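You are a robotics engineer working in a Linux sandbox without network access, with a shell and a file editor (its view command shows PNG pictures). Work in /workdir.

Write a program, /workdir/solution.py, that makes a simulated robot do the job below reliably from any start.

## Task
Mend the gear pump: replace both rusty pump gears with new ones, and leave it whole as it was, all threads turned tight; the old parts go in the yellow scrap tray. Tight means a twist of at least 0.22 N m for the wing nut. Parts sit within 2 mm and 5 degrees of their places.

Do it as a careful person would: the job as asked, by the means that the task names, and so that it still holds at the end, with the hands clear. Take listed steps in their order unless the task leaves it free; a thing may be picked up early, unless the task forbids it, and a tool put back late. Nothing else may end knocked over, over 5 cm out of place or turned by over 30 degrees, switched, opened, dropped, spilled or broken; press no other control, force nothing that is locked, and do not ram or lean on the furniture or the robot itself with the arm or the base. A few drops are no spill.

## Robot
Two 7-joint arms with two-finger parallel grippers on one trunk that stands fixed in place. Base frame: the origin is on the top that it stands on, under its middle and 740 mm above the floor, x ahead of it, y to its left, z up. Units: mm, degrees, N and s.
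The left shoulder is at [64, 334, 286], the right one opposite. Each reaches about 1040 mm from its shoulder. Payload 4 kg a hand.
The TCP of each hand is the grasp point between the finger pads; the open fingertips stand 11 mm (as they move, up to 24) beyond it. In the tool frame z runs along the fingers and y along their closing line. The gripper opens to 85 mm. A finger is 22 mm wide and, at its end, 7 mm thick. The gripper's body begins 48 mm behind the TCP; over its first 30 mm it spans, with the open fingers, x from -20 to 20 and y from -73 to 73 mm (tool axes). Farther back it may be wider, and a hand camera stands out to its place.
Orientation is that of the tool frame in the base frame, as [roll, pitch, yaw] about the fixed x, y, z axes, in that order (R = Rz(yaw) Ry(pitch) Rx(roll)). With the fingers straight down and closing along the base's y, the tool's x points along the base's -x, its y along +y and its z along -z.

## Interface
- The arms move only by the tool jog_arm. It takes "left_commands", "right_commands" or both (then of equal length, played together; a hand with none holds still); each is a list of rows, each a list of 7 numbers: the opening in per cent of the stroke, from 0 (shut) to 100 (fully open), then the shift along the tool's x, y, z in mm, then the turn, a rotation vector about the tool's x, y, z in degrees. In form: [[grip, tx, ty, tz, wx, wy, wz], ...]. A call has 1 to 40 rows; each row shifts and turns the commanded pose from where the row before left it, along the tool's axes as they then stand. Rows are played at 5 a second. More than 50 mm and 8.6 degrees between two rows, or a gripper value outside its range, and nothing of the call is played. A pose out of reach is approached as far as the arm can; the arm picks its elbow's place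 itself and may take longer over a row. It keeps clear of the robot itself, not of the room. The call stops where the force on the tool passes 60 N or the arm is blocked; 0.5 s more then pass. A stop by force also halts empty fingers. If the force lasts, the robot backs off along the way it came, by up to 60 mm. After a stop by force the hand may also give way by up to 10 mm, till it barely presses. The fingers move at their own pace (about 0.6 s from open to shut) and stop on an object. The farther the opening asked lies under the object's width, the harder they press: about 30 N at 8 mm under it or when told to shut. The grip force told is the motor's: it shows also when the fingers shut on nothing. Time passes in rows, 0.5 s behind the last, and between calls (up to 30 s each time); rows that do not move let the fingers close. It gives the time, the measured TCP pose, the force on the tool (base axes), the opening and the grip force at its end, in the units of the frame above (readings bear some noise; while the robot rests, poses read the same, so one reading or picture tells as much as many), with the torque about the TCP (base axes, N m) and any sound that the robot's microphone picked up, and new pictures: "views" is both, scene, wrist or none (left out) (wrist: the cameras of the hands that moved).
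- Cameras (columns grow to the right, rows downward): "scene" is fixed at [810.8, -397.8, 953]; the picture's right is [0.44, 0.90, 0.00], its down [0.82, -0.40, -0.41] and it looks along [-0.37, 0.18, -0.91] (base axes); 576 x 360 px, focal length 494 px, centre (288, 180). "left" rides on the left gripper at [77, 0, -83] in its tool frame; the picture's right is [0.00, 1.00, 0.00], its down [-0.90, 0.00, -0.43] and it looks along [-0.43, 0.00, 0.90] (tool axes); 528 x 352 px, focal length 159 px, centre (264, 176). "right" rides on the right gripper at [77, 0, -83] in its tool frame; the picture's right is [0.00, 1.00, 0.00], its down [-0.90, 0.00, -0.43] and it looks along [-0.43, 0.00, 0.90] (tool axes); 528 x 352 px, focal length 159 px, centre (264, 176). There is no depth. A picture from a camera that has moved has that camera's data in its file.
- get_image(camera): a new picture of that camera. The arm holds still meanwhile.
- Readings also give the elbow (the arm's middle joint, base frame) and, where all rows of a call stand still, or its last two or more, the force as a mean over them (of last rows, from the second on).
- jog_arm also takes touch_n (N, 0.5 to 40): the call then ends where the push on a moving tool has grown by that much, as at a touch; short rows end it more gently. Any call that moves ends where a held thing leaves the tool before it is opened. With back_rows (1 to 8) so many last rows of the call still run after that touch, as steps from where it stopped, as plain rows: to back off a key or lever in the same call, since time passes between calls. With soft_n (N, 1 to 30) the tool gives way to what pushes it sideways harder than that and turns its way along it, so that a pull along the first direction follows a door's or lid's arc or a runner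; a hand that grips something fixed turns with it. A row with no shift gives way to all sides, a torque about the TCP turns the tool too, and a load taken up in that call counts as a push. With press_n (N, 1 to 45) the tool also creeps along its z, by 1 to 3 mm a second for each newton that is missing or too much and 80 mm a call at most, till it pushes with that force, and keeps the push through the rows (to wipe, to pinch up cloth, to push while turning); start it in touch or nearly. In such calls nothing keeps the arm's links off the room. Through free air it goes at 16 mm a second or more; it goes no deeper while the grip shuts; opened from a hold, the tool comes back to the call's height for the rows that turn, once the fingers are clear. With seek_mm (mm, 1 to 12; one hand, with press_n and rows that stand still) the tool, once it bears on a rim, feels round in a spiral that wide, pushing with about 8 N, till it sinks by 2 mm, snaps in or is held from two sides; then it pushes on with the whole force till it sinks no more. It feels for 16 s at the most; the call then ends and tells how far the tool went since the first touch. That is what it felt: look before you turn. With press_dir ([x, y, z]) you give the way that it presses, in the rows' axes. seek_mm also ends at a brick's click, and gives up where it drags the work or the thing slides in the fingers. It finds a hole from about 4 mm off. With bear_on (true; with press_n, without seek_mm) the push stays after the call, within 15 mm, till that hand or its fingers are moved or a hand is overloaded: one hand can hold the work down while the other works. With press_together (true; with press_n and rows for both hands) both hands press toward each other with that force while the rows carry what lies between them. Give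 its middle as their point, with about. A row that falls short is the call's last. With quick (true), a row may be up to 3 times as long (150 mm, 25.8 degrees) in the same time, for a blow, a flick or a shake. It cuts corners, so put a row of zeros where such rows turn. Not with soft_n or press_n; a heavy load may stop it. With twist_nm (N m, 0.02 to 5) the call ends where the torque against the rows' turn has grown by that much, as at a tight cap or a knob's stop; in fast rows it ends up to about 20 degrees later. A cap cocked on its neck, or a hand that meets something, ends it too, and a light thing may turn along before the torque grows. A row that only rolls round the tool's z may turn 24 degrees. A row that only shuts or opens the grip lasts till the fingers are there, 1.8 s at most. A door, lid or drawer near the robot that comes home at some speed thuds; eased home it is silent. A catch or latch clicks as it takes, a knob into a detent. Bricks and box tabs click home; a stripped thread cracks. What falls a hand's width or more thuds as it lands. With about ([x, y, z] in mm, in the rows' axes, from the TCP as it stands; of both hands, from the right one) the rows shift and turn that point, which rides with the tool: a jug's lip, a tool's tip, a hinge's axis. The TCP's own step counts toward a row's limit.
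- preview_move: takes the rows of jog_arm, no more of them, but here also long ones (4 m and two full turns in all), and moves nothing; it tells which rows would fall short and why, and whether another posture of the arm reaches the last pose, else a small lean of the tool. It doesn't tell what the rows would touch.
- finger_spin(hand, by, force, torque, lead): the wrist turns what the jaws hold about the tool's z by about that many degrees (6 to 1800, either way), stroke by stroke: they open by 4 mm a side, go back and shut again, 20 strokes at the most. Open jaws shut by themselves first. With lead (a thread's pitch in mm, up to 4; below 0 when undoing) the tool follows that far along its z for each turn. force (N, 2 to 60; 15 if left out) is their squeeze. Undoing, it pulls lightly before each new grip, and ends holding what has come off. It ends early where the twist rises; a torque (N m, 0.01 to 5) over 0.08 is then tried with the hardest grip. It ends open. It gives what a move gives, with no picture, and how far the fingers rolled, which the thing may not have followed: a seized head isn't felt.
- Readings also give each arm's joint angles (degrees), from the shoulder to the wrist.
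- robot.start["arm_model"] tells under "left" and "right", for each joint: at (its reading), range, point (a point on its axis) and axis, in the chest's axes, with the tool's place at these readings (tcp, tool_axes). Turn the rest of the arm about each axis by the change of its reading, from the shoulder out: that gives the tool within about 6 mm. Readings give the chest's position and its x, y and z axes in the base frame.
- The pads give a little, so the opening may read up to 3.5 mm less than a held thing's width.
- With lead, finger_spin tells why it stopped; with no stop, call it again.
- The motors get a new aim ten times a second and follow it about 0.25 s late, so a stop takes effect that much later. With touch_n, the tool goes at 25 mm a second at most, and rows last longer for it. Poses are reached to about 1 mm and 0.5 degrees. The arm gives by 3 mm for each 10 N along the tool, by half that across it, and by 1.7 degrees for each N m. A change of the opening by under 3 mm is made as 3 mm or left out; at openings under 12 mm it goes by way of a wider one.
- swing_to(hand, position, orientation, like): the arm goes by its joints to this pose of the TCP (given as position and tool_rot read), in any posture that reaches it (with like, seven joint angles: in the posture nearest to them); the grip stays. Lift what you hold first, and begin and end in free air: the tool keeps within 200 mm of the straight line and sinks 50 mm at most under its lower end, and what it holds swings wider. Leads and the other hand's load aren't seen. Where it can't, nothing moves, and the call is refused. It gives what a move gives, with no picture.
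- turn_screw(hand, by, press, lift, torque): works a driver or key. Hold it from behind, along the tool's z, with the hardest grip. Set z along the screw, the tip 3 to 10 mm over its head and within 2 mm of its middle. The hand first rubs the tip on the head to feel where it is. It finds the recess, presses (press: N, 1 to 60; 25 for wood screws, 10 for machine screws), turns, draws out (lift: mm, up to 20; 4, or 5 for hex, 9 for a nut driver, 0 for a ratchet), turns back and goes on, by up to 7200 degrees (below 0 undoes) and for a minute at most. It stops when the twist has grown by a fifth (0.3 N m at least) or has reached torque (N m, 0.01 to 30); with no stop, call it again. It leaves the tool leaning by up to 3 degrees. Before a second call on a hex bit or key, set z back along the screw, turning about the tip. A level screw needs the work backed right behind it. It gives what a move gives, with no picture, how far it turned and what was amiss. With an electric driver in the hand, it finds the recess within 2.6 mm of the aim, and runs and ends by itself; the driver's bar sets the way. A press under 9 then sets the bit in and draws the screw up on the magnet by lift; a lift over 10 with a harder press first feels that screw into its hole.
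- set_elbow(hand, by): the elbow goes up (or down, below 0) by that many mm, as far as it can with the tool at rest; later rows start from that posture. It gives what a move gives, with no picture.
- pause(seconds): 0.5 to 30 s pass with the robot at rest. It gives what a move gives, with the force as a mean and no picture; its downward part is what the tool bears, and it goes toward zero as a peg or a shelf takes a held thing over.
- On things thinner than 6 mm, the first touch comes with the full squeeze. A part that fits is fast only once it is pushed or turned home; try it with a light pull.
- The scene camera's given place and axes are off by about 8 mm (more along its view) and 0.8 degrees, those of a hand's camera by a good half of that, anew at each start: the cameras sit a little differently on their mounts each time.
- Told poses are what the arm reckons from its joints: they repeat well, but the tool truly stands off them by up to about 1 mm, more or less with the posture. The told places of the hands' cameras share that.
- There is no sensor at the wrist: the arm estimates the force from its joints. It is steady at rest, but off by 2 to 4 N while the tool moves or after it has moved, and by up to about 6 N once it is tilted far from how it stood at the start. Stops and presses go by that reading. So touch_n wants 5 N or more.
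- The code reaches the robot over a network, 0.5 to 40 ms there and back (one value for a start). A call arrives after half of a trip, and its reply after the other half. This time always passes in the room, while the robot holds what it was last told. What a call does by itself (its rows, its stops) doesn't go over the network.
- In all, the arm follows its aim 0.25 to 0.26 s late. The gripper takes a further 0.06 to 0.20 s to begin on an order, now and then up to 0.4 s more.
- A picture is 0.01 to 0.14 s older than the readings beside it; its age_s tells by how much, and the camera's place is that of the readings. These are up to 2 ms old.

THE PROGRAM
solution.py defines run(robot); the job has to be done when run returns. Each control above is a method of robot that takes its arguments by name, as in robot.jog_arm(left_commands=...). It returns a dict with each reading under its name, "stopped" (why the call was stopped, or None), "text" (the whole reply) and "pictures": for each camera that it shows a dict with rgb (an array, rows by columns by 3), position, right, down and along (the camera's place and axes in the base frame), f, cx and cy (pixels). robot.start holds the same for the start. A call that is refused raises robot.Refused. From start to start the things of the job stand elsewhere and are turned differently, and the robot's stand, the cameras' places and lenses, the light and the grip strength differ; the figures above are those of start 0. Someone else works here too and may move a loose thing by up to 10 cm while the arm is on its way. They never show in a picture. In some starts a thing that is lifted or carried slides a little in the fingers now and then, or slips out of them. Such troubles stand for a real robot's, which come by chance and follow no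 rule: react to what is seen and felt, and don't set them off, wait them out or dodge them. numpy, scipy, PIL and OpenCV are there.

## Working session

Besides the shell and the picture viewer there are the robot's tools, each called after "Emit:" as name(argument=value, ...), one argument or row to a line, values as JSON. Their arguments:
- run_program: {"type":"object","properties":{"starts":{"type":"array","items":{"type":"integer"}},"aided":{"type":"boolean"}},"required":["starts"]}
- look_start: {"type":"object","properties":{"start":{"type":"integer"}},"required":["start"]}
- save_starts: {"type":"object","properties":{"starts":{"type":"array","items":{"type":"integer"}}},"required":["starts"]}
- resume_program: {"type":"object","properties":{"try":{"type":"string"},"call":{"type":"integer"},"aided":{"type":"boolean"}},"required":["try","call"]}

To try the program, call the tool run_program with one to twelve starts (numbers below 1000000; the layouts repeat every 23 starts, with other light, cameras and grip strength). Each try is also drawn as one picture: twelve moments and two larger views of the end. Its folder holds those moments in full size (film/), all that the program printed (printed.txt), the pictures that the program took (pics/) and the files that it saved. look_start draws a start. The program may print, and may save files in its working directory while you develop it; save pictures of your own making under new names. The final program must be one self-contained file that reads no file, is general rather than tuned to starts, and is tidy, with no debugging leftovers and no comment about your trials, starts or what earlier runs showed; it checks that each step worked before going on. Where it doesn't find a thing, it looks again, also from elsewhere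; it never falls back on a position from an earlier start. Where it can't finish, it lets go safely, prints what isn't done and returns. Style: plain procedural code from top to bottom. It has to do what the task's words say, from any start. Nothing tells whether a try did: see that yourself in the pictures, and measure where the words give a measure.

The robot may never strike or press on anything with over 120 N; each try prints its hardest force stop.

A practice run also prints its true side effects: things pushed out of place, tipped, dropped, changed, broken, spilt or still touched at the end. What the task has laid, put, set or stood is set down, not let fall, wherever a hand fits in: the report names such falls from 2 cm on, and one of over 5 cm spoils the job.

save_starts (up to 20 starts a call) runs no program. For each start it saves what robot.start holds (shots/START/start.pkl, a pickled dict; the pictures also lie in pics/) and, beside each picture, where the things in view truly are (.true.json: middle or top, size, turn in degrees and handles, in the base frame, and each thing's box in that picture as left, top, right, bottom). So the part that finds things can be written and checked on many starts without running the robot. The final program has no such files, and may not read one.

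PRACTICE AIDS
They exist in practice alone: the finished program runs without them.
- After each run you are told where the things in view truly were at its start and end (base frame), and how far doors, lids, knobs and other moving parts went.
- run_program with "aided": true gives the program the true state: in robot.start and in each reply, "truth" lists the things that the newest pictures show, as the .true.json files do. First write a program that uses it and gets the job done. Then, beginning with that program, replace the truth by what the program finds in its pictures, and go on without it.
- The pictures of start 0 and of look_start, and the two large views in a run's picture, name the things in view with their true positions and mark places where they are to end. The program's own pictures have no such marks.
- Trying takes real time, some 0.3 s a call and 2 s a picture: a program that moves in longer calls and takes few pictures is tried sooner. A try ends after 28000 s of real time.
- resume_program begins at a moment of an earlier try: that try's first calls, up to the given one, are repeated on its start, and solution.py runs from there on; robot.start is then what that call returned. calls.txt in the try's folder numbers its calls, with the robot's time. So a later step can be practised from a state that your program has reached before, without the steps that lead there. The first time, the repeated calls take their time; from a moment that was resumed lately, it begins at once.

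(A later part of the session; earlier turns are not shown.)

```bash
cd /workdir; cut -c1-260 runs/021_start4/log.txt | head -70; wc -l runs/021_start4/log.txt
```

```text
 505.8 == put_in new gear
 507.6 s001 find_pump body O [ 476.4 -184.    12.    -0.2] 0.69 err 1.4 0.0 0.0 -0.2 
 509.7 s002 sight gear  [ 715.9 -336.2   12.    22.2] 0.70 err 0.9 -1.2 0.0 -0.8 
 513.5 s003 pick gear  [ 715.5 -335.5   12.    22.2] 0.62 err 0.5 -0.5 0.0 -0.8 
 522.8 SLIP new gear [545.6, -235.0, 171.5]
 525.9 !! recover new gear [ 545.6 -235.   155.5 -182.8    0.1   -0.1] 0.0
 529.2 s004 find_pump body O [ 476.  -184.2   12.    -0.2] 0.69 err 1.0 -0.2 0.0 -0.2 
 530.6 s005 scan gear  [ 498.9 -201.3   60.    17.3] 0.19 err 21.9 -122.3 48.0 -12.7 
 535.9 s009 EXAMINE (515-171j) 90 [ 510.9 -177.8   60.   -78.8] -0.14 ([477.0, -79.0, 37.0], 0)
 544.3 s013 EXAMINE (467-327j) 90 [ 474.4 -341.3   12.     0. ] -0.01 ([589.0, -339.0, 29.0], 119)
 553.1 s017 EXAMINE (511-327j) 90 [ 524.9 -338.8   12.    -2.8] -0.00 ([589.0, -339.0, 29.0], 119)
 560.9 s021 EXAMINE (603-353j) 119 [ 586.3 -347.7    0.    75.6] -0.01 ([589.0, -339.0, 29.0], 119)
 567.9 s025 EXAMINE (473-207j) 90 [ 484.9 -197.6   60.    89.6] -0.17 ([477.0, -79.0, 37.0], 0)
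 577.7 s029 EXAMINE (513-223j) 90 [ 509.3 -209.3   28.   -94.8] -0.09 ([477.0, -79.0, 37.0], 0)
 581.5 s030 scan gear  [ 590.9 -336.1   12.    11.8] 0.12 err 1.9 2.9 13.0 -0.2 tilt 119 
 589.7 s034 EXAMINE (556-330j) 90 [ 559.1 -344.9   12.     3.8] -0.08 ([589.0, -339.0, 29.0], 119)
 592.9 s035 scan gear  [ 516.3 -312.5   12.     7.3] 0.15 err -72.7 26.5 13.0 -4.7 tilt 119 
 599.6 s039 EXAMINE (437-181j) 119 [ 435.6 -181.6   60.   126.7] -0.10 ([477.0, -79.0, 37.0], 0)
 609.8 s043 EXAMINE (415-327j) 90 [ 427.3 -338.2   12.   181.5] 0.01 ([589.0, -339.0, 29.0], 119)
 613.5 s044 scan gear  [ 497.3 -201.8   60.    19.1] 0.19 err 20.3 -122.8 48.0 -10.9 
 616.0 s045 scan gear  [647.1 -92.4  16.   16. ] 0.09 err 0.1 58.6 0.0 15.0 
 618.6 s046 scan gear  [ 460.2 -184.9   60.     5.3] 0.16 err -16.8 -105.9 48.0 5.3 
 624.1 s047 scan gear  [ 127.9 -372.9    0.     1. ] 0.09 err -349.1 -293.9 -12.0 1.0 
 629.9 s048 scan gear  [ 497.4 -166.8   60.    10.2] 0.18 err 20.4 -87.8 48.0 10.2 
 631.6 s049 scan gear  [650.1 -21.8   0.   11.8] 0.08 err 3.1 129.2 -16.0 10.8 
 634.9 s050 scan gear  [ 460.2 -184.4   60.    25.9] 0.16 err -16.8 -105.4 48.0 -4.1 
 640.5 s051 scan gear  [ 144.4 -252.7   12.    -0.3] 0.06 err -332.6 -173.7 0.0 -0.3 
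 646.9 s052 scan gear  [ 497.3 -202.2   60.    18.1] 0.16 err 20.3 -123.2 48.0 -11.9 
 653.5 s056 EXAMINE (439-327j) 90 [ 454.3 -338.7   12.   182.6] -0.01 ([589.0, -339.0, 29.0], 119)
 658.5 s057 scan gear  [ 819.1 -382.     0.    29.8] 0.11 err 230.1 -43.0 1.0 -12.2 tilt 119 
 661.2 s058 scan gear  [ 460.1 -185.4   60.     5.2] 0.16 err -16.9 -106.4 48.0 5.2 
 668.8 s062 EXAMINE (481-158j) 90 [ 491.4 -170.9   28.    89.8] -0.11 ([477.0, -79.0, 37.0], 0)
 676.9 s063 scan gear  [ 194.4 -363.7    0.     1. ] 0.08 err -394.6 -24.7 1.0 -11.0 tilt 119 
 678.4   jog travel-move [-22.5, -85.6, 146.2] [-0.4, -0.6, 0.4] 0.06 30.0 ["right hand out of reach, approached as far as the arm can: row 7 (row 7: the arm would meet the robot's body; short by 33.0 mm and 0.0 degrees)"]
 680.4 !! recover new gear [-23.1 -85.7 130.2   0.2   2.2  -0.2] 30.0
 686.0 s065 find_pump body O [ 475.8 -184.2   12.    -0.2] 0.69 err 0.8 -0.2 0.0 -0.2 
 687.4 s066 scan gear  [ 497.5 -201.9   60.    17.9] 0.20 err 20.5 -122.9 48.0 -12.1 
 688.7 s067 scan gear  [ 487.5 -177.6   60.    24.3] 0.14 err 10.5 -98.6 48.0 -5.7 
 690.9 s068 scan gear  [ 818.9 -380.6    0.    -1.6] 0.10 err 229.9 -41.6 1.0 -13.6 tilt 119 
 693.3 s069 scan gear  [ 460.3 -185.3   60.     4.3] 0.16 err -16.7 -106.3 48.0 4.3 
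 699.0 s070 scan gear  [ 127.9 -373.7    0.    -0.7] 0.08 err -349.1 -294.7 -12.0 -0.7 
 704.7 s071 scan gear  [ 497.2 -166.8   60.    11.9] 0.20 err 20.2 -87.8 48.0 11.9 
 706.0 s072 scan gear  [ 503.  -149.3   28.    13.5] 0.14 err 26.0 -70.3 16.0 13.5 
 708.1 s073 scan gear  [646.  -32.7   0.   27.8] 0.09 err -1.0 118.3 -16.0 -3.2 
 710.8 s074 scan gear  [ 460.9 -184.6   60.    26.8] 0.16 err -16.1 -105.6 48.0 -3.2 
 716.3 s075 scan gear  [182.1 -54.1  12.   31.5] 0.06 err -294.9 24.9 0.0 1.5 
 722.0 s076 scan gear  [ 497.4 -202.5   60.    15. ] 0.17 err 20.4 -123.5 48.0 -15.0 
 727.2 s080 EXAMINE (513-164j) 90 [ 508.7 -172.9   60.   100. ] -0.15 ([477.0, -79.0, 37.0], 0)
 735.7 s084 EXAMINE (603-348j) 119 [ 590.8 -347.6    0.    86. ] -0.01 ([589.0, -339.0, 29.0], 119)
 744.3 s088 EXAMINE (511-328j) 90 [ 522.7 -338.1   12.    -0.5] 0.01 ([589.0, -339.0, 29.0], 119)
 753.7 s092 EXAMINE (471-328j) 90 [ 480.9 -338.6   12.  -179.4] -0.01 ([589.0, -339.0, 29.0], 119)
 762.4 s096 EXAMINE (437-328j) 90 [ 446.8 -341.5   12.     0.5] -0.01 ([589.0, -339.0, 29.0], 119)
 769.5 s100 EXAMINE (471-206j) 90 [ 478.1 -197.7   60.    90. ] -0.21 ([477.0, -79.0, 37.0], 0)
 779.7 s104 EXAMINE (545-328j) 90 [ 556.3 -341.6   12.    -1.4] -0.06 ([589.0, -339.0, 29.0], 119)
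 786.5 s108 EXAMINE (511-222j) 90 [ 509.5 -207.7   28.   -89.4] -0.09 ([477.0, -79.0, 37.0], 0)
 791.0 s109 scan gear  [ 813.5 -379.5    0.    11.8] 0.11 err 224.5 -40.5 1.0 -0.2 tilt 119 
 793.6 s110 scan gear  [ 461.1 -184.9   60.     1.4] 0.17 err -15.9 -105.9 48.0 1.4 
 800.6 s114 EXAMINE (437-194j) 119 [ 435.6 -185.7   60.   133.8] -0.08 ([477.0, -79.0, 37.0], 0)
 809.3 s118 EXAMINE (481-158j) 90 [ 492.5 -150.8   28.    89.6] -0.15 ([477.0, -79.0, 37.0], 0)
 819.0 s122 EXAMINE (413-328j) 90 [ 425.2 -340.2   12.   177.2] 0.01 ([589.0, -339.0, 29.0], 119)
 826.4 s123 scan gear  [ 127.3 -373.1    0.    30.2] 0.09 err -349.7 -294.1 -12.0 0.2 
 827.9   jog travel-move [-28.6, -85.6, 146.0] [-0.2, -2.3, -0.7] -0.04 30.0 ["right hand out of reach, approached as far as the arm can: row 7 (row 7: the arm would meet the robot's body; short by 29.0 mm and 0.0 degrees)"]
 829.9 !! recover new gear [-29.3 -85.6 130.   -0.2   2.5  -0.1] 30.0
 835.4 s125 find_pump body O [ 476.  -184.3   12.    -0.3] 0.70 err 1.0 -0.3 0.0 -0.3 
 837.5 s126 scan gear  [ 497.1 -201.3   60.    18.2] 0.19 err 20.1 -122.3 48.0 -11.8 
 839.5 s127 scan gear  [ 486.9 -176.9   60.    -5.5] 0.14 err 9.9 -97.9 48.0 -5.5 
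 841.5 s128 scan gear  [ 614.1 -337.1   12.     1.6] 0.12 err 25.1 1.9 13.0 -10.4 tilt 119 
 844.1 s129 scan gear  [ 460.8 -185.    60.    32.9] 0.16 err -16.2 -106.0 48.0 2.9 
 849.8 s130 scan gear  [ 220.8 -368.1    0.    19.9] 0.08 err -368.2 -29.1 1.0 7.9 tilt 119 
 855.3 s131 scan gear  [ 497.1 -166.9   60.    10.5] 0.18 err 20.1 -87.9 48.0 10.5 
163 runs/021_start4/log.txt
```

View /workdir/runs/021_start4/film.png

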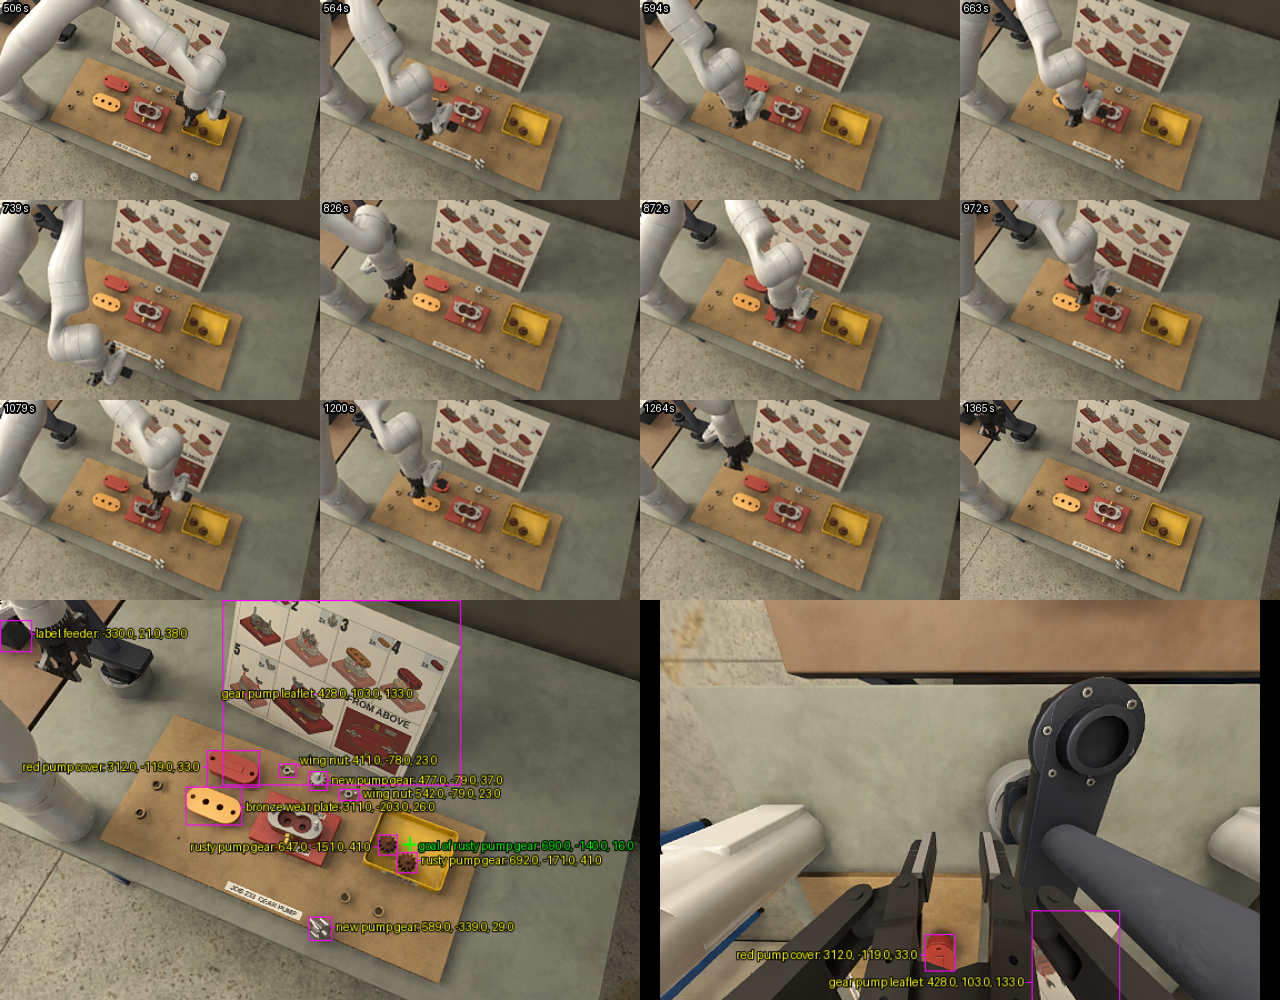

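```bash
cd /workdir && wc -l dev/main.py && sed -n 1,420p dev/main.py
```

```text
1072 dev/main.py
"""Mends the gear pump with the right hand: wing nuts, cover and wear plate off, rusty gears
into the tray, new gears in, plate and cover back on, nuts tight.

A part's pose is [x, y, height of its foot, yaw]. The hand's pose is [x, y, z, yaw, lean, tip]
of its pinch point, with the fingers straight down at zero lean and tip. Places on a level
plane and pixels are complex numbers.
"""
import cv2
import numpy as np
from scipy.ndimage import maximum_filter
from scipy.optimize import least_squares, minimize
from scipy.spatial.transform import Rotation

TOP = 12.           # height of the board's top
OVER = 114.         # a carried part's foot clears the pump at this height
HOVER = 130.        # and the empty hand at this one
PINCH = 16.         # the pinch point lies this far beyond the TCP
STUD, SHAFT = 43., 15.      # studs and gear shafts, from the pump's middle
GEAR_SEAT, PLATE_SEAT, COVER_SEAT, NUT_SEAT, STUD_MOUTH, STUD_TOP = 31., 60., 68., 86., 93.5, 100.
RAIL_TOP, BASE_TOP, TRAY_FLOOR, TRAY_RIM = 22., 28., 16., 40.
LEAD = 1.25 / 360   # mm of thread for each degree
THREAD = (STUD_MOUTH - NUT_SEAT) / LEAD
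TRIES = 7
SHOULDER, WRIST = np.array([62., -335., 286.]), 325.

hand = {}           # the last reply, the pose aimed at, the opening asked and the camera's mount
scene = {}          # the poses of the pump and the board, the tray's middle and the list of parts


class Mishap(Exception):
    """A step went wrong and may be tried again."""


class Unfinished(Exception):
    """The job cannot go on."""


# ---------------------------------------------------------------- shapes

def heading(yaw):
    return np.exp(1j * np.radians(yaw))


def circle(radius, x=0.):
    return x + radius * np.exp(2j * np.pi * np.arange(40) / 40)


def oblong(length, width, radius=0., x=0.):
    arc = radius * np.exp(.5j * np.pi * np.linspace(0, 1, 8))
    corner = length / 2 - radius + 1j * (width / 2 - radius)
    corners = (corner, -corner.conjugate(), -corner, corner.conjugate())
    return x + np.concatenate([c + arc * 1j ** k for k, c in enumerate(corners)])


def teeth():
    tooth = np.array([12.25 - 1.95j, 16.2 - .5j, 16.2 + .5j, 12.25 + 1.95j])
    return np.concatenate([tooth * np.exp(1j * np.pi * k / 6) for k in range(12)])


def edge(outline, z, count, faces=1):
    """Points on a level outline, each with its direction and the way it faces: up, down (-1) or out (0)."""
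    run = np.r_[0, np.cumsum(np.abs(np.roll(outline, -1) - outline))]
    at = (np.arange(count) + .5) * run[-1] / count
    before, here, after = (np.interp(at + d, run[:-1], outline, period=run[-1]) for d in (-.4, 0, .4))
    way = (after - before) / np.abs(after - before)
    flat = np.c_[here, way, -1j * way * (faces == 0)]
    return np.dstack([flat.real, flat.imag, np.tile([z, 0, faces], (count, 1))])


def rod(xy, low, high, count, faces):
    """Points on an upright edge that faces this level way."""
    return np.array([[[xy.real, xy.imag, z], [0, 0, 1], [faces.real, faces.imag, 0]] for z in np.linspace(low, high, count)])


def slab(outline, height, count):
    return np.vstack([edge(outline, height, count), edge(outline, 0, count, 0)])


def turned(model, axes, angles):
    return model @ Rotation.from_euler(axes, angles, degrees=True).as_matrix().T


def gear_edges(spin):
    """A gear's edges as seen from its side, with its teeth turned by spin."""
    wheel = [edge(teeth(), 29, 72), edge(teeth(), 9, 72, -1)] + [rod(16 * heading(a), 11, 27, 3, heading(a)) for a in range(0, 360, 30)]
    stubs = [edge(circle(5.3), 49, 18), edge(circle(5.3), 0, 18, -1), rod(6j, 33, 47, 12, 1), rod(-6j, 33, 47, 12, 1)]
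    return np.vstack([turned(np.vstack(wheel), 'z', spin)] + stubs)


def nut_edges():
    """A wing nut's edges as seen from its side, with the wings along y."""
    wing = np.array([1 + 8j, 6 + 14j, 14 + 19j, 19 + 18.5j, 21.7 + 15j, 20 + 12j, 10 + 7.5j])
    wings = turned(np.vstack([edge(wing, 1.8, 40), edge(wing.conj(), 1.8, 40)]), 'yz', [-90, 180])
    return np.vstack([wings, edge(circle(7.7), 10, 24, 0), edge(circle(7.7), 0, 24, 0), edge(circle(4), 0, 12, -1)])


def lying(edges, centre, tilt, **more):
    """The stance of a part tipped over by tilt, with its centre over the origin and its top towards -x."""
    model = turned(edges - [[0, 0, centre], [0, 0, 0], [0, 0, 0]], 'y', -tilt)
    low = model[:, 0, 2].min()
    model[:, 0, 2] -= low
    return dict(model=model, tilt=tilt, period=360, height=model[:, 0, 2].max(), pinch=max(-low - 5, 8.5), **more)


BOARD = edge(oblong(679, 298), 0, 300)
BASE = slab(oblong(150, 104.3), 15, 170)
RINGS = np.vstack([edge(circle(7.7, x), 84, 30) for x in (-STUD, STUD)])
STUDS = np.vstack([BASE[np.abs(BASE[:, 1, 0]) > .9]] + [edge(circle(3.2, x), 88, 40) for x in (-STUD, STUD)])
POCKETS = np.vstack([edge(circle(17.6, x), 47.6, 50) for x in (-SHAFT, SHAFT)])
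OPENED = np.vstack([STUDS, edge(oblong(106.5, 47.5, 23.7), 47.6, 80),
                    POCKETS[np.hypot(np.abs(POCKETS[:, 0, 0]) - SHAFT, POCKETS[:, 0, 1]) > 17.4]])

# A kind of part has its seats in the pump and its stances, the upright one first. Of each stance, model: its
# edges; period: the turn that leaves it alike; pinch: the grip's height; width: the opening on it; gape: the
# opening to pass it; sure: the score that tells it is there.
GEAR = dict(seats=[(x, GEAR_SEAT + z) for x in (-SHAFT, SHAFT) for z in (0, 9, 20)], stances=[
    dict(model=np.vstack([edge(teeth(), 29, 132), edge(circle(4.75), 49, 26)]),
         tilt=0, period=30, height=49, pinch=41, width=12, gape=28, sure=.24),
    *(lying(gear_edges(spin), 19, tilt, width=33, gape=56, sure=.25, likely=.02) for tilt in (44, 90, 119) for spin in (0, 10, 20))])
NUT = dict(seats=[(x, STUD_MOUTH) for x in (-STUD, STUD)], stances=[
    dict(model=np.vstack([edge(circle(7.7), 10, 40), edge(circle(4), 10, 22)]
                         + [edge(oblong(6, 4, x=x), 20.8, 16) for x in (-14, 14)]),
         tilt=0, period=180, height=22, pinch=10, width=16, gape=32, sure=.36),
    lying(nut_edges(), 14, 118, width=37, gape=52, sure=.2, likely=.1)])
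PLATE = dict(seats=[(0, z) for z in range(60, 101, 10)], rails=-165 - 10j, stances=[
    dict(model=np.vstack([slab(oblong(113.3, 55.4, 27.7), 6.7, 100)]
                         + [edge(circle(r, x), 6.7, 20) for r, x in ((4, -STUD), (6, -SHAFT), (6, SHAFT), (4, STUD))]),
         tilt=0, period=180, height=8, pinch=4.5, width=56, gape=75, sure=.25)])
COVER = dict(seats=[(0, z) for z in range(68, 101, 8)], rails=-165 + 74j, stances=[
    dict(model=np.vstack([slab(oblong(107.8, 49.5, 24.7), 16.8, 100)]
                         + [edge(circle(4.2, x), 17, 20) for x in (-STUD, STUD)]),
         tilt=0, period=180, height=21, pinch=8, width=50, gape=70, sure=.25)])

# Ranges of redness, yellowness and lightness, measured from the colour of the bare board.
STEEL = (-1, -.05), (-1, -.12), (-1.6, 2)
RUST = (.06, .5), (-.45, .3), (-2.5, -.45)
BRONZE = (-.25, .3), (-.3, .7), (-1, 2)
RED = (.2, 2), (-1, .2), (-2, 1)


def spot(pose):
    return complex(pose[0], pose[1])


def wrap(angle, period):
    return (angle + period / 2) % period - period / 2


def within(frame, offset, z, yaw=0.):
    """The pose at this offset and yaw in the axes of another pose, at height z."""
    xy = spot(frame) + offset * heading(frame[3])
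    return np.array([xy.real, xy.imag, z, frame[3] + yaw])


def local(frame, xy):
    return (xy - spot(frame)) / heading(frame[3])


def inside(frame, xy, length, width):
    offset = local(frame, xy)
    return (np.abs(offset.real) < length / 2) & (np.abs(offset.imag) < width / 2)


def seat_pose(seat):
    return within(scene['pump'], *seat)


def grid(spans, steps):
    axes = [np.arange(-(span // step), span // step + 1) * step for span, step in zip(spans, steps)]
    return np.stack(np.meshgrid(*axes, indexing='ij'), -1).reshape(-1, len(axes))


# ---------------------------------------------------------------- seeing

def aimed(view, mount):
    """The view with its camera's place and axes corrected for how it sits on its mount."""
    axes = np.array([view['right'], view['down'], view['along']]).T
    return dict(view, eye=view['position'] + axes @ mount[:3],
                axes=axes @ Rotation.from_rotvec(mount[3:], degrees=True).as_matrix())


def look(robot):
    """A hand picture with its edge field: at each half pixel the edge's strength and twice its angle."""
    picture = robot.get_image(camera='right')['pictures']['right']
    rgb = cv2.resize(picture['rgb'], None, fx=2, fy=2, interpolation=cv2.INTER_CUBIC).astype(np.float32)
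    level = np.log(cv2.GaussianBlur(rgb, (0, 0), 1.) + 40)
    gx, gy = cv2.Sobel(level, -1, 1, 0) / 4, cv2.Sobel(level, -1, 0, 1) / 4
    size = np.sqrt((gx * gx + gy * gy).mean(2)) + 1e-6
    field = np.dstack([(gy * gy - gx * gx).mean(2), -2 * (gx * gy).mean(2)]) / (size * (size + .08))[..., None]
    return aimed(dict(picture, field=field), hand['mount'])


def project(view, xy, z):
    x, y, z = xy.real - view['eye'][0], xy.imag - view['eye'][1], z - view['eye'][2]
    u, v, w = (x * a[0] + y * a[1] + z * a[2] for a in view['axes'].T)
    return (u + 1j * v) * (view['f'] / np.maximum(w, 1)) + complex(view['cx'] - .5, view['cy'] - .5)


def sample(image, pixels):
    return cv2.remap(image, pixels.real.astype(np.float32), pixels.imag.astype(np.float32), cv2.INTER_LINEAR)


def at_level(view, image, xy, z):
    """What an image of this view shows at these places."""
    return sample(image, project(view, xy, z))


def level_map(middle, length, width, step):
    x, y = np.meshgrid(np.arange(-length / 2, length / 2, step), np.arange(-width / 2, width / 2, step))
    return middle + x + 1j * y


def colours(rgb):
    """Redness, yellowness and lightness, as logarithms."""
    red, green, blue = np.moveaxis(np.log(rgb + np.float32(4)), -1, 0)
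    return np.dstack([red - green, green - blue, green])


def tints(view):
    """The picture's colours, measured from that of the bare board in it."""
    picture = colours(view['rgb'])
    xy = spot(scene['board']) + level_map(0, 660, 280, 8) * heading(scene['board'][3])
    board = at_level(view, picture, xy, TOP).reshape(-1, 3)
    wood = (board[:, 0] > .1) & (board[:, 0] < .45) & (board[:, 1] > .2) & (board[:, 1] < .8) & (board[:, 2] > 4)
    if wood.sum() < 20:
        raise Mishap('the board is not in view')
    return picture - np.median(board[wood], axis=0)


def mask_of(view, part):
    """What in the picture has the part's colour."""
    low, high = np.array(part['colour']).T
    tint = cv2.GaussianBlur(tints(view), (0, 0), .6)
    return cv2.GaussianBlur(((low < tint) & (tint < high)).all(2).astype(np.float32), (0, 0), .8)


def blobs(mask, xy, least):
    """The places of each patch of the mask with at least so many cells, largest first."""
    _, labels, stats, _ = cv2.connectedComponentsWithStats(mask.astype(np.uint8))
    return [xy[labels == k] for k in np.argsort(-stats[:, 4]) if k and stats[k, 4] >= least]


def outline_pose(patch):
    """The pose on the board of the least oblong around these places."""
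    (x, y), (length, width), yaw = cv2.minAreaRect(np.c_[patch.real, patch.imag].astype(np.float32))
    return np.array([x, y, TOP, wrap(yaw + 90 * (width > length), 180)])


def placed(points, poses):
    """The places and heights of a model's points at each pose."""
    return (points[:, :2] @ [1, 1j]) * heading(poses[:, 3:]) + poses[:, :2] @ [[1], [1j]], points[:, 2] + poses[:, 2:3]


def agreement(view, model, poses):
    """How well a view follows the model's edges at each pose, 1 at best; less where they leave its mask."""
    points, ways, faces = model.transpose(1, 0, 2)
    pixels = project(view, *placed(points, poses))
    slope = (project(view, *placed(points + ways, poses)) - pixels) ** 2
    field = sample(view['field'], 2 * pixels + .5 + .5j)
    fit = (field[..., 0] * slope.real + field[..., 1] * slope.imag) / (np.abs(slope) + 1e-9)
    eye = (spot(view['eye']) - poses[:, :2] @ [1, 1j]) / heading(poses[:, 3])
    seen = np.c_[eye.real, eye.imag, view['eye'][2] - poses[:, 2]] @ faces.T > (points * faces).sum(1)
    marks = (fit * seen).sum(1) / np.maximum(seen.sum(1), 1)
    return marks + .5 * (sample(view['mask'], pixels).mean(1) - 1) if 'mask' in view else marks


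def score(views, model, poses):
    return np.concatenate([np.mean([agreement(view, model, poses[k:k + 200]) for view in views], axis=0)
                           for k in range(0, len(poses), 200)])


def grid_steps(model, step):
    return step * np.array([1, 1, 1.5, 70 / np.hypot(*model[:, 0, :2].T).max()])


def best_of(views, model, poses, steps):
    """Refines the likeliest of these poses by shrinking steps; gives the best and its score."""
    best = poses[np.argsort(-score(views, model[::2], poses))[:8]]
    around = grid(steps > 0, [1] * 4) * steps
    for share in (.6, .4, .25, .15, .08, .04):
        poses = (best[:, None] + share * around).reshape(-1, 4)
        marks = score(views, model, poses)
        best = poses[marks.reshape(len(best), -1).argmax(1) + np.arange(len(best)) * len(around)]
    return poses[marks.argmax()], marks.max()


def match(views, model, guess, reach, turn=0., rise=0., step=1.5):
    """The model's best pose within reach (mm), turn (degrees) and rise (mm) of the guess, and its score."""
    spans, steps = np.array([reach, reach, rise, turn]), grid_steps(model, step)
    return best_of(views, model, guess + grid(spans, steps), steps * (spans > 0))


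def ground(xy, without=None):
    """The height of the board, or of what is known to stand on it, at these places."""
    z = np.where(inside(scene['board'], xy, 680, 300), TOP, 0.)
    z[inside(scene['tray'], xy, 156, 126)] = TRAY_RIM
    z[inside(scene['tray'], xy, 136, 106)] = TRAY_FLOOR
    z[inside(scene['pump'], xy, 150, 104)] = BASE_TOP
    z[inside(scene['pump'], xy, 106, 48)] = PLATE_SEAT
    for part in scene['parts']:
        if part is not without and part['pose'] is not None:
            under = inside(part['pose'], xy, 108, 50) if 'rails' in part else np.abs(xy - spot(part['pose'])) < 16
            z[under] = np.maximum(z[under], part['pose'][2] + min(part['height'], 29))
    return z


def in_plain_view(view, xy, z):
    """Whether these places are at the board and clear of the fingers in the picture."""
    row = project(view, xy, z).imag
    return inside(scene['board'], xy, 840, 370) & (row > 5) & (row < 192)


def scan(view, part, middle, size, shunned):
    """The likeliest upright pose of a part around middle, and its score."""
    model, big = part['stances'][0]['model'], 'rails' in part
    xy = level_map(middle, size, 1.4 * size, 3 if big else 2)
    z = np.full(xy.shape, RAIL_TOP - 3) if big else ground(xy)
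    pixels = project(view, xy, z + model[0, 0, 2])
    coloured = cv2.blur(sample(mask_of(view, part), pixels), (9, 9))
    busy = cv2.blur(np.linalg.norm(sample(view['field'], 2 * pixels), axis=2), (9, 9))
    keep = (coloured > .5) if big else (coloured > .15) & (busy > .1)
    keep &= in_plain_view(view, xy, z + model[0, 0, 2])
    places = np.vstack([np.c_[xy.real[keep], xy.imag[keep], z[keep]], [seat_pose(seat)[:3] for seat in part['seats']]])
    flat = places[:, :2] @ [1, 1j]
    places = places[(np.abs(flat - middle) < size) & (np.abs(flat[:, None] - np.array(shunned)) > 18).all(1)]
    if not len(places):
        return None, 0.
    steps = grid_steps(model, 3 if big else 2) * [1, 1, 2 * big, 1]
    yaws = np.arange(0, part['stances'][0]['period'], steps[3])
    return best_of([view], model, np.c_[np.repeat(places, len(yaws), 0), np.tile(yaws, len(places))], steps)


def glimpses(view, part):
    """Places where the part may lie, the likeliest first: patches of its colour with edges in all directions."""
    def soft(image, sigma=4.5):
        return cv2.GaussianBlur(image, (0, 0), sigma)

    xy = level_map(spot(view['eye']), 340, 340, 2)
    z = ground(xy) + 15
    coloured, field = at_level(view, mask_of(view, part), xy, z), sample(view['field'], 2 * project(view, xy, z))
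    crossed = soft(np.linalg.norm(field, axis=2)) - np.linalg.norm(soft(field), axis=2)
    signs = soft(coloured) * (1 - .6 * soft(coloured, 14)) * crossed * in_plain_view(view, xy, z)
    peaks = (signs == maximum_filter(signs, 17)) & (signs > .075)
    return xy[peaks][np.argsort(-signs[peaks])]


def red_base(view):
    """The pump's pose from the red patches of a view from high up, and its score."""
    xy = level_map(spot(view['eye']), 900, 700, 2)
    found = [(None, 0.)]
    for patch in blobs(at_level(view, colours(view['rgb']), xy, BASE_TOP)[..., 0] > .55, xy, 1500)[:4]:
        found.append(match([view], BASE, outline_pose(patch), 20, 6, 16, 2.5))
    return max(found, key=lambda f: f[1])


def calibrate(views, pump):
    """How the hand camera sits on its mount, and the pump's pose, from views of the whole pump."""
    whole, sharp = np.vstack([BASE, RINGS]), np.vstack([STUDS, RINGS])
    fits = [match([view], whole, pump, 20, 3, 16, 2.5)[0] for view in views]
    seen = [project(view, *placed(whole[:, 0], fit[None])) for view, fit in zip(views, fits)]

    def standing(values):
        return np.array([[values[6], values[7], TOP, values[8]]])

    def misses(values):
        points = placed(whole[:, 0], standing(values))
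        gaps = [project(aimed(view, values[:6]), *points) - pixels for view, pixels in zip(views, seen)]
        return np.r_[np.concatenate(gaps).view(float).ravel(), 3 * values[3:6]]

    rough = least_squares(misses, np.r_[hand['mount'], pump[[0, 1, 3]]], loss='soft_l1').x
    unit = np.array([1, 1, 1, .3, .3, .3, 1, 1, .5])

    def lack(change):
        values = rough + change * unit
        return -score([aimed(view, values[:6]) for view in views], sharp, standing(values))[0]

    def slope(change):
        return np.array([lack(change + d) - lack(change - d) for d in .15 * np.eye(9)]) / .3

    best = minimize(lack, np.zeros(9), jac=slope, method='BFGS', options={'maxiter': 60})
    values = rough + best.x * unit
    return values[:6], standing(values)[0], -best.fun


# ---------------------------------------------------------------- moving

FLIP = Rotation.from_euler('y', 180, degrees=True)


def attitude(pose):
    return Rotation.from_euler('ZYX', pose[3:], degrees=True) * FLIP


def reading(name):
    return np.array(hand['reply']['right_' + name], float)


def measured():
    turned = Rotation.from_euler('xyz', reading('tool_rot'), degrees=True)
    yaw, lean, tip = (turned * FLIP).as_euler('ZYX', degrees=True)
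    return np.r_[reading('position') + turned.apply([0, 0, PINCH]), wrap(yaw + 135, 360) - 135, lean, tip]


def upright(xy, z, yaw=0., lean=0.):
    return np.array([xy.real, xy.imag, z, yaw, lean, 0.])


def in_reach(pose):
    return 260 < np.linalg.norm(pose[:3] - attitude(pose).apply([0, 0, WRIST]) - SHOULDER) < 722


def lean_for(places, yaw):
    """The least lean with which the hand reaches all these places (xy, z), or None."""
    for lean in sorted(range(-30, 31, 2), key=abs):
        if all(in_reach(upright(xy, z, yaw, lean)) for xy, z in places):
            return lean
    return None


def jog(robot, rows, goal, **options):
```

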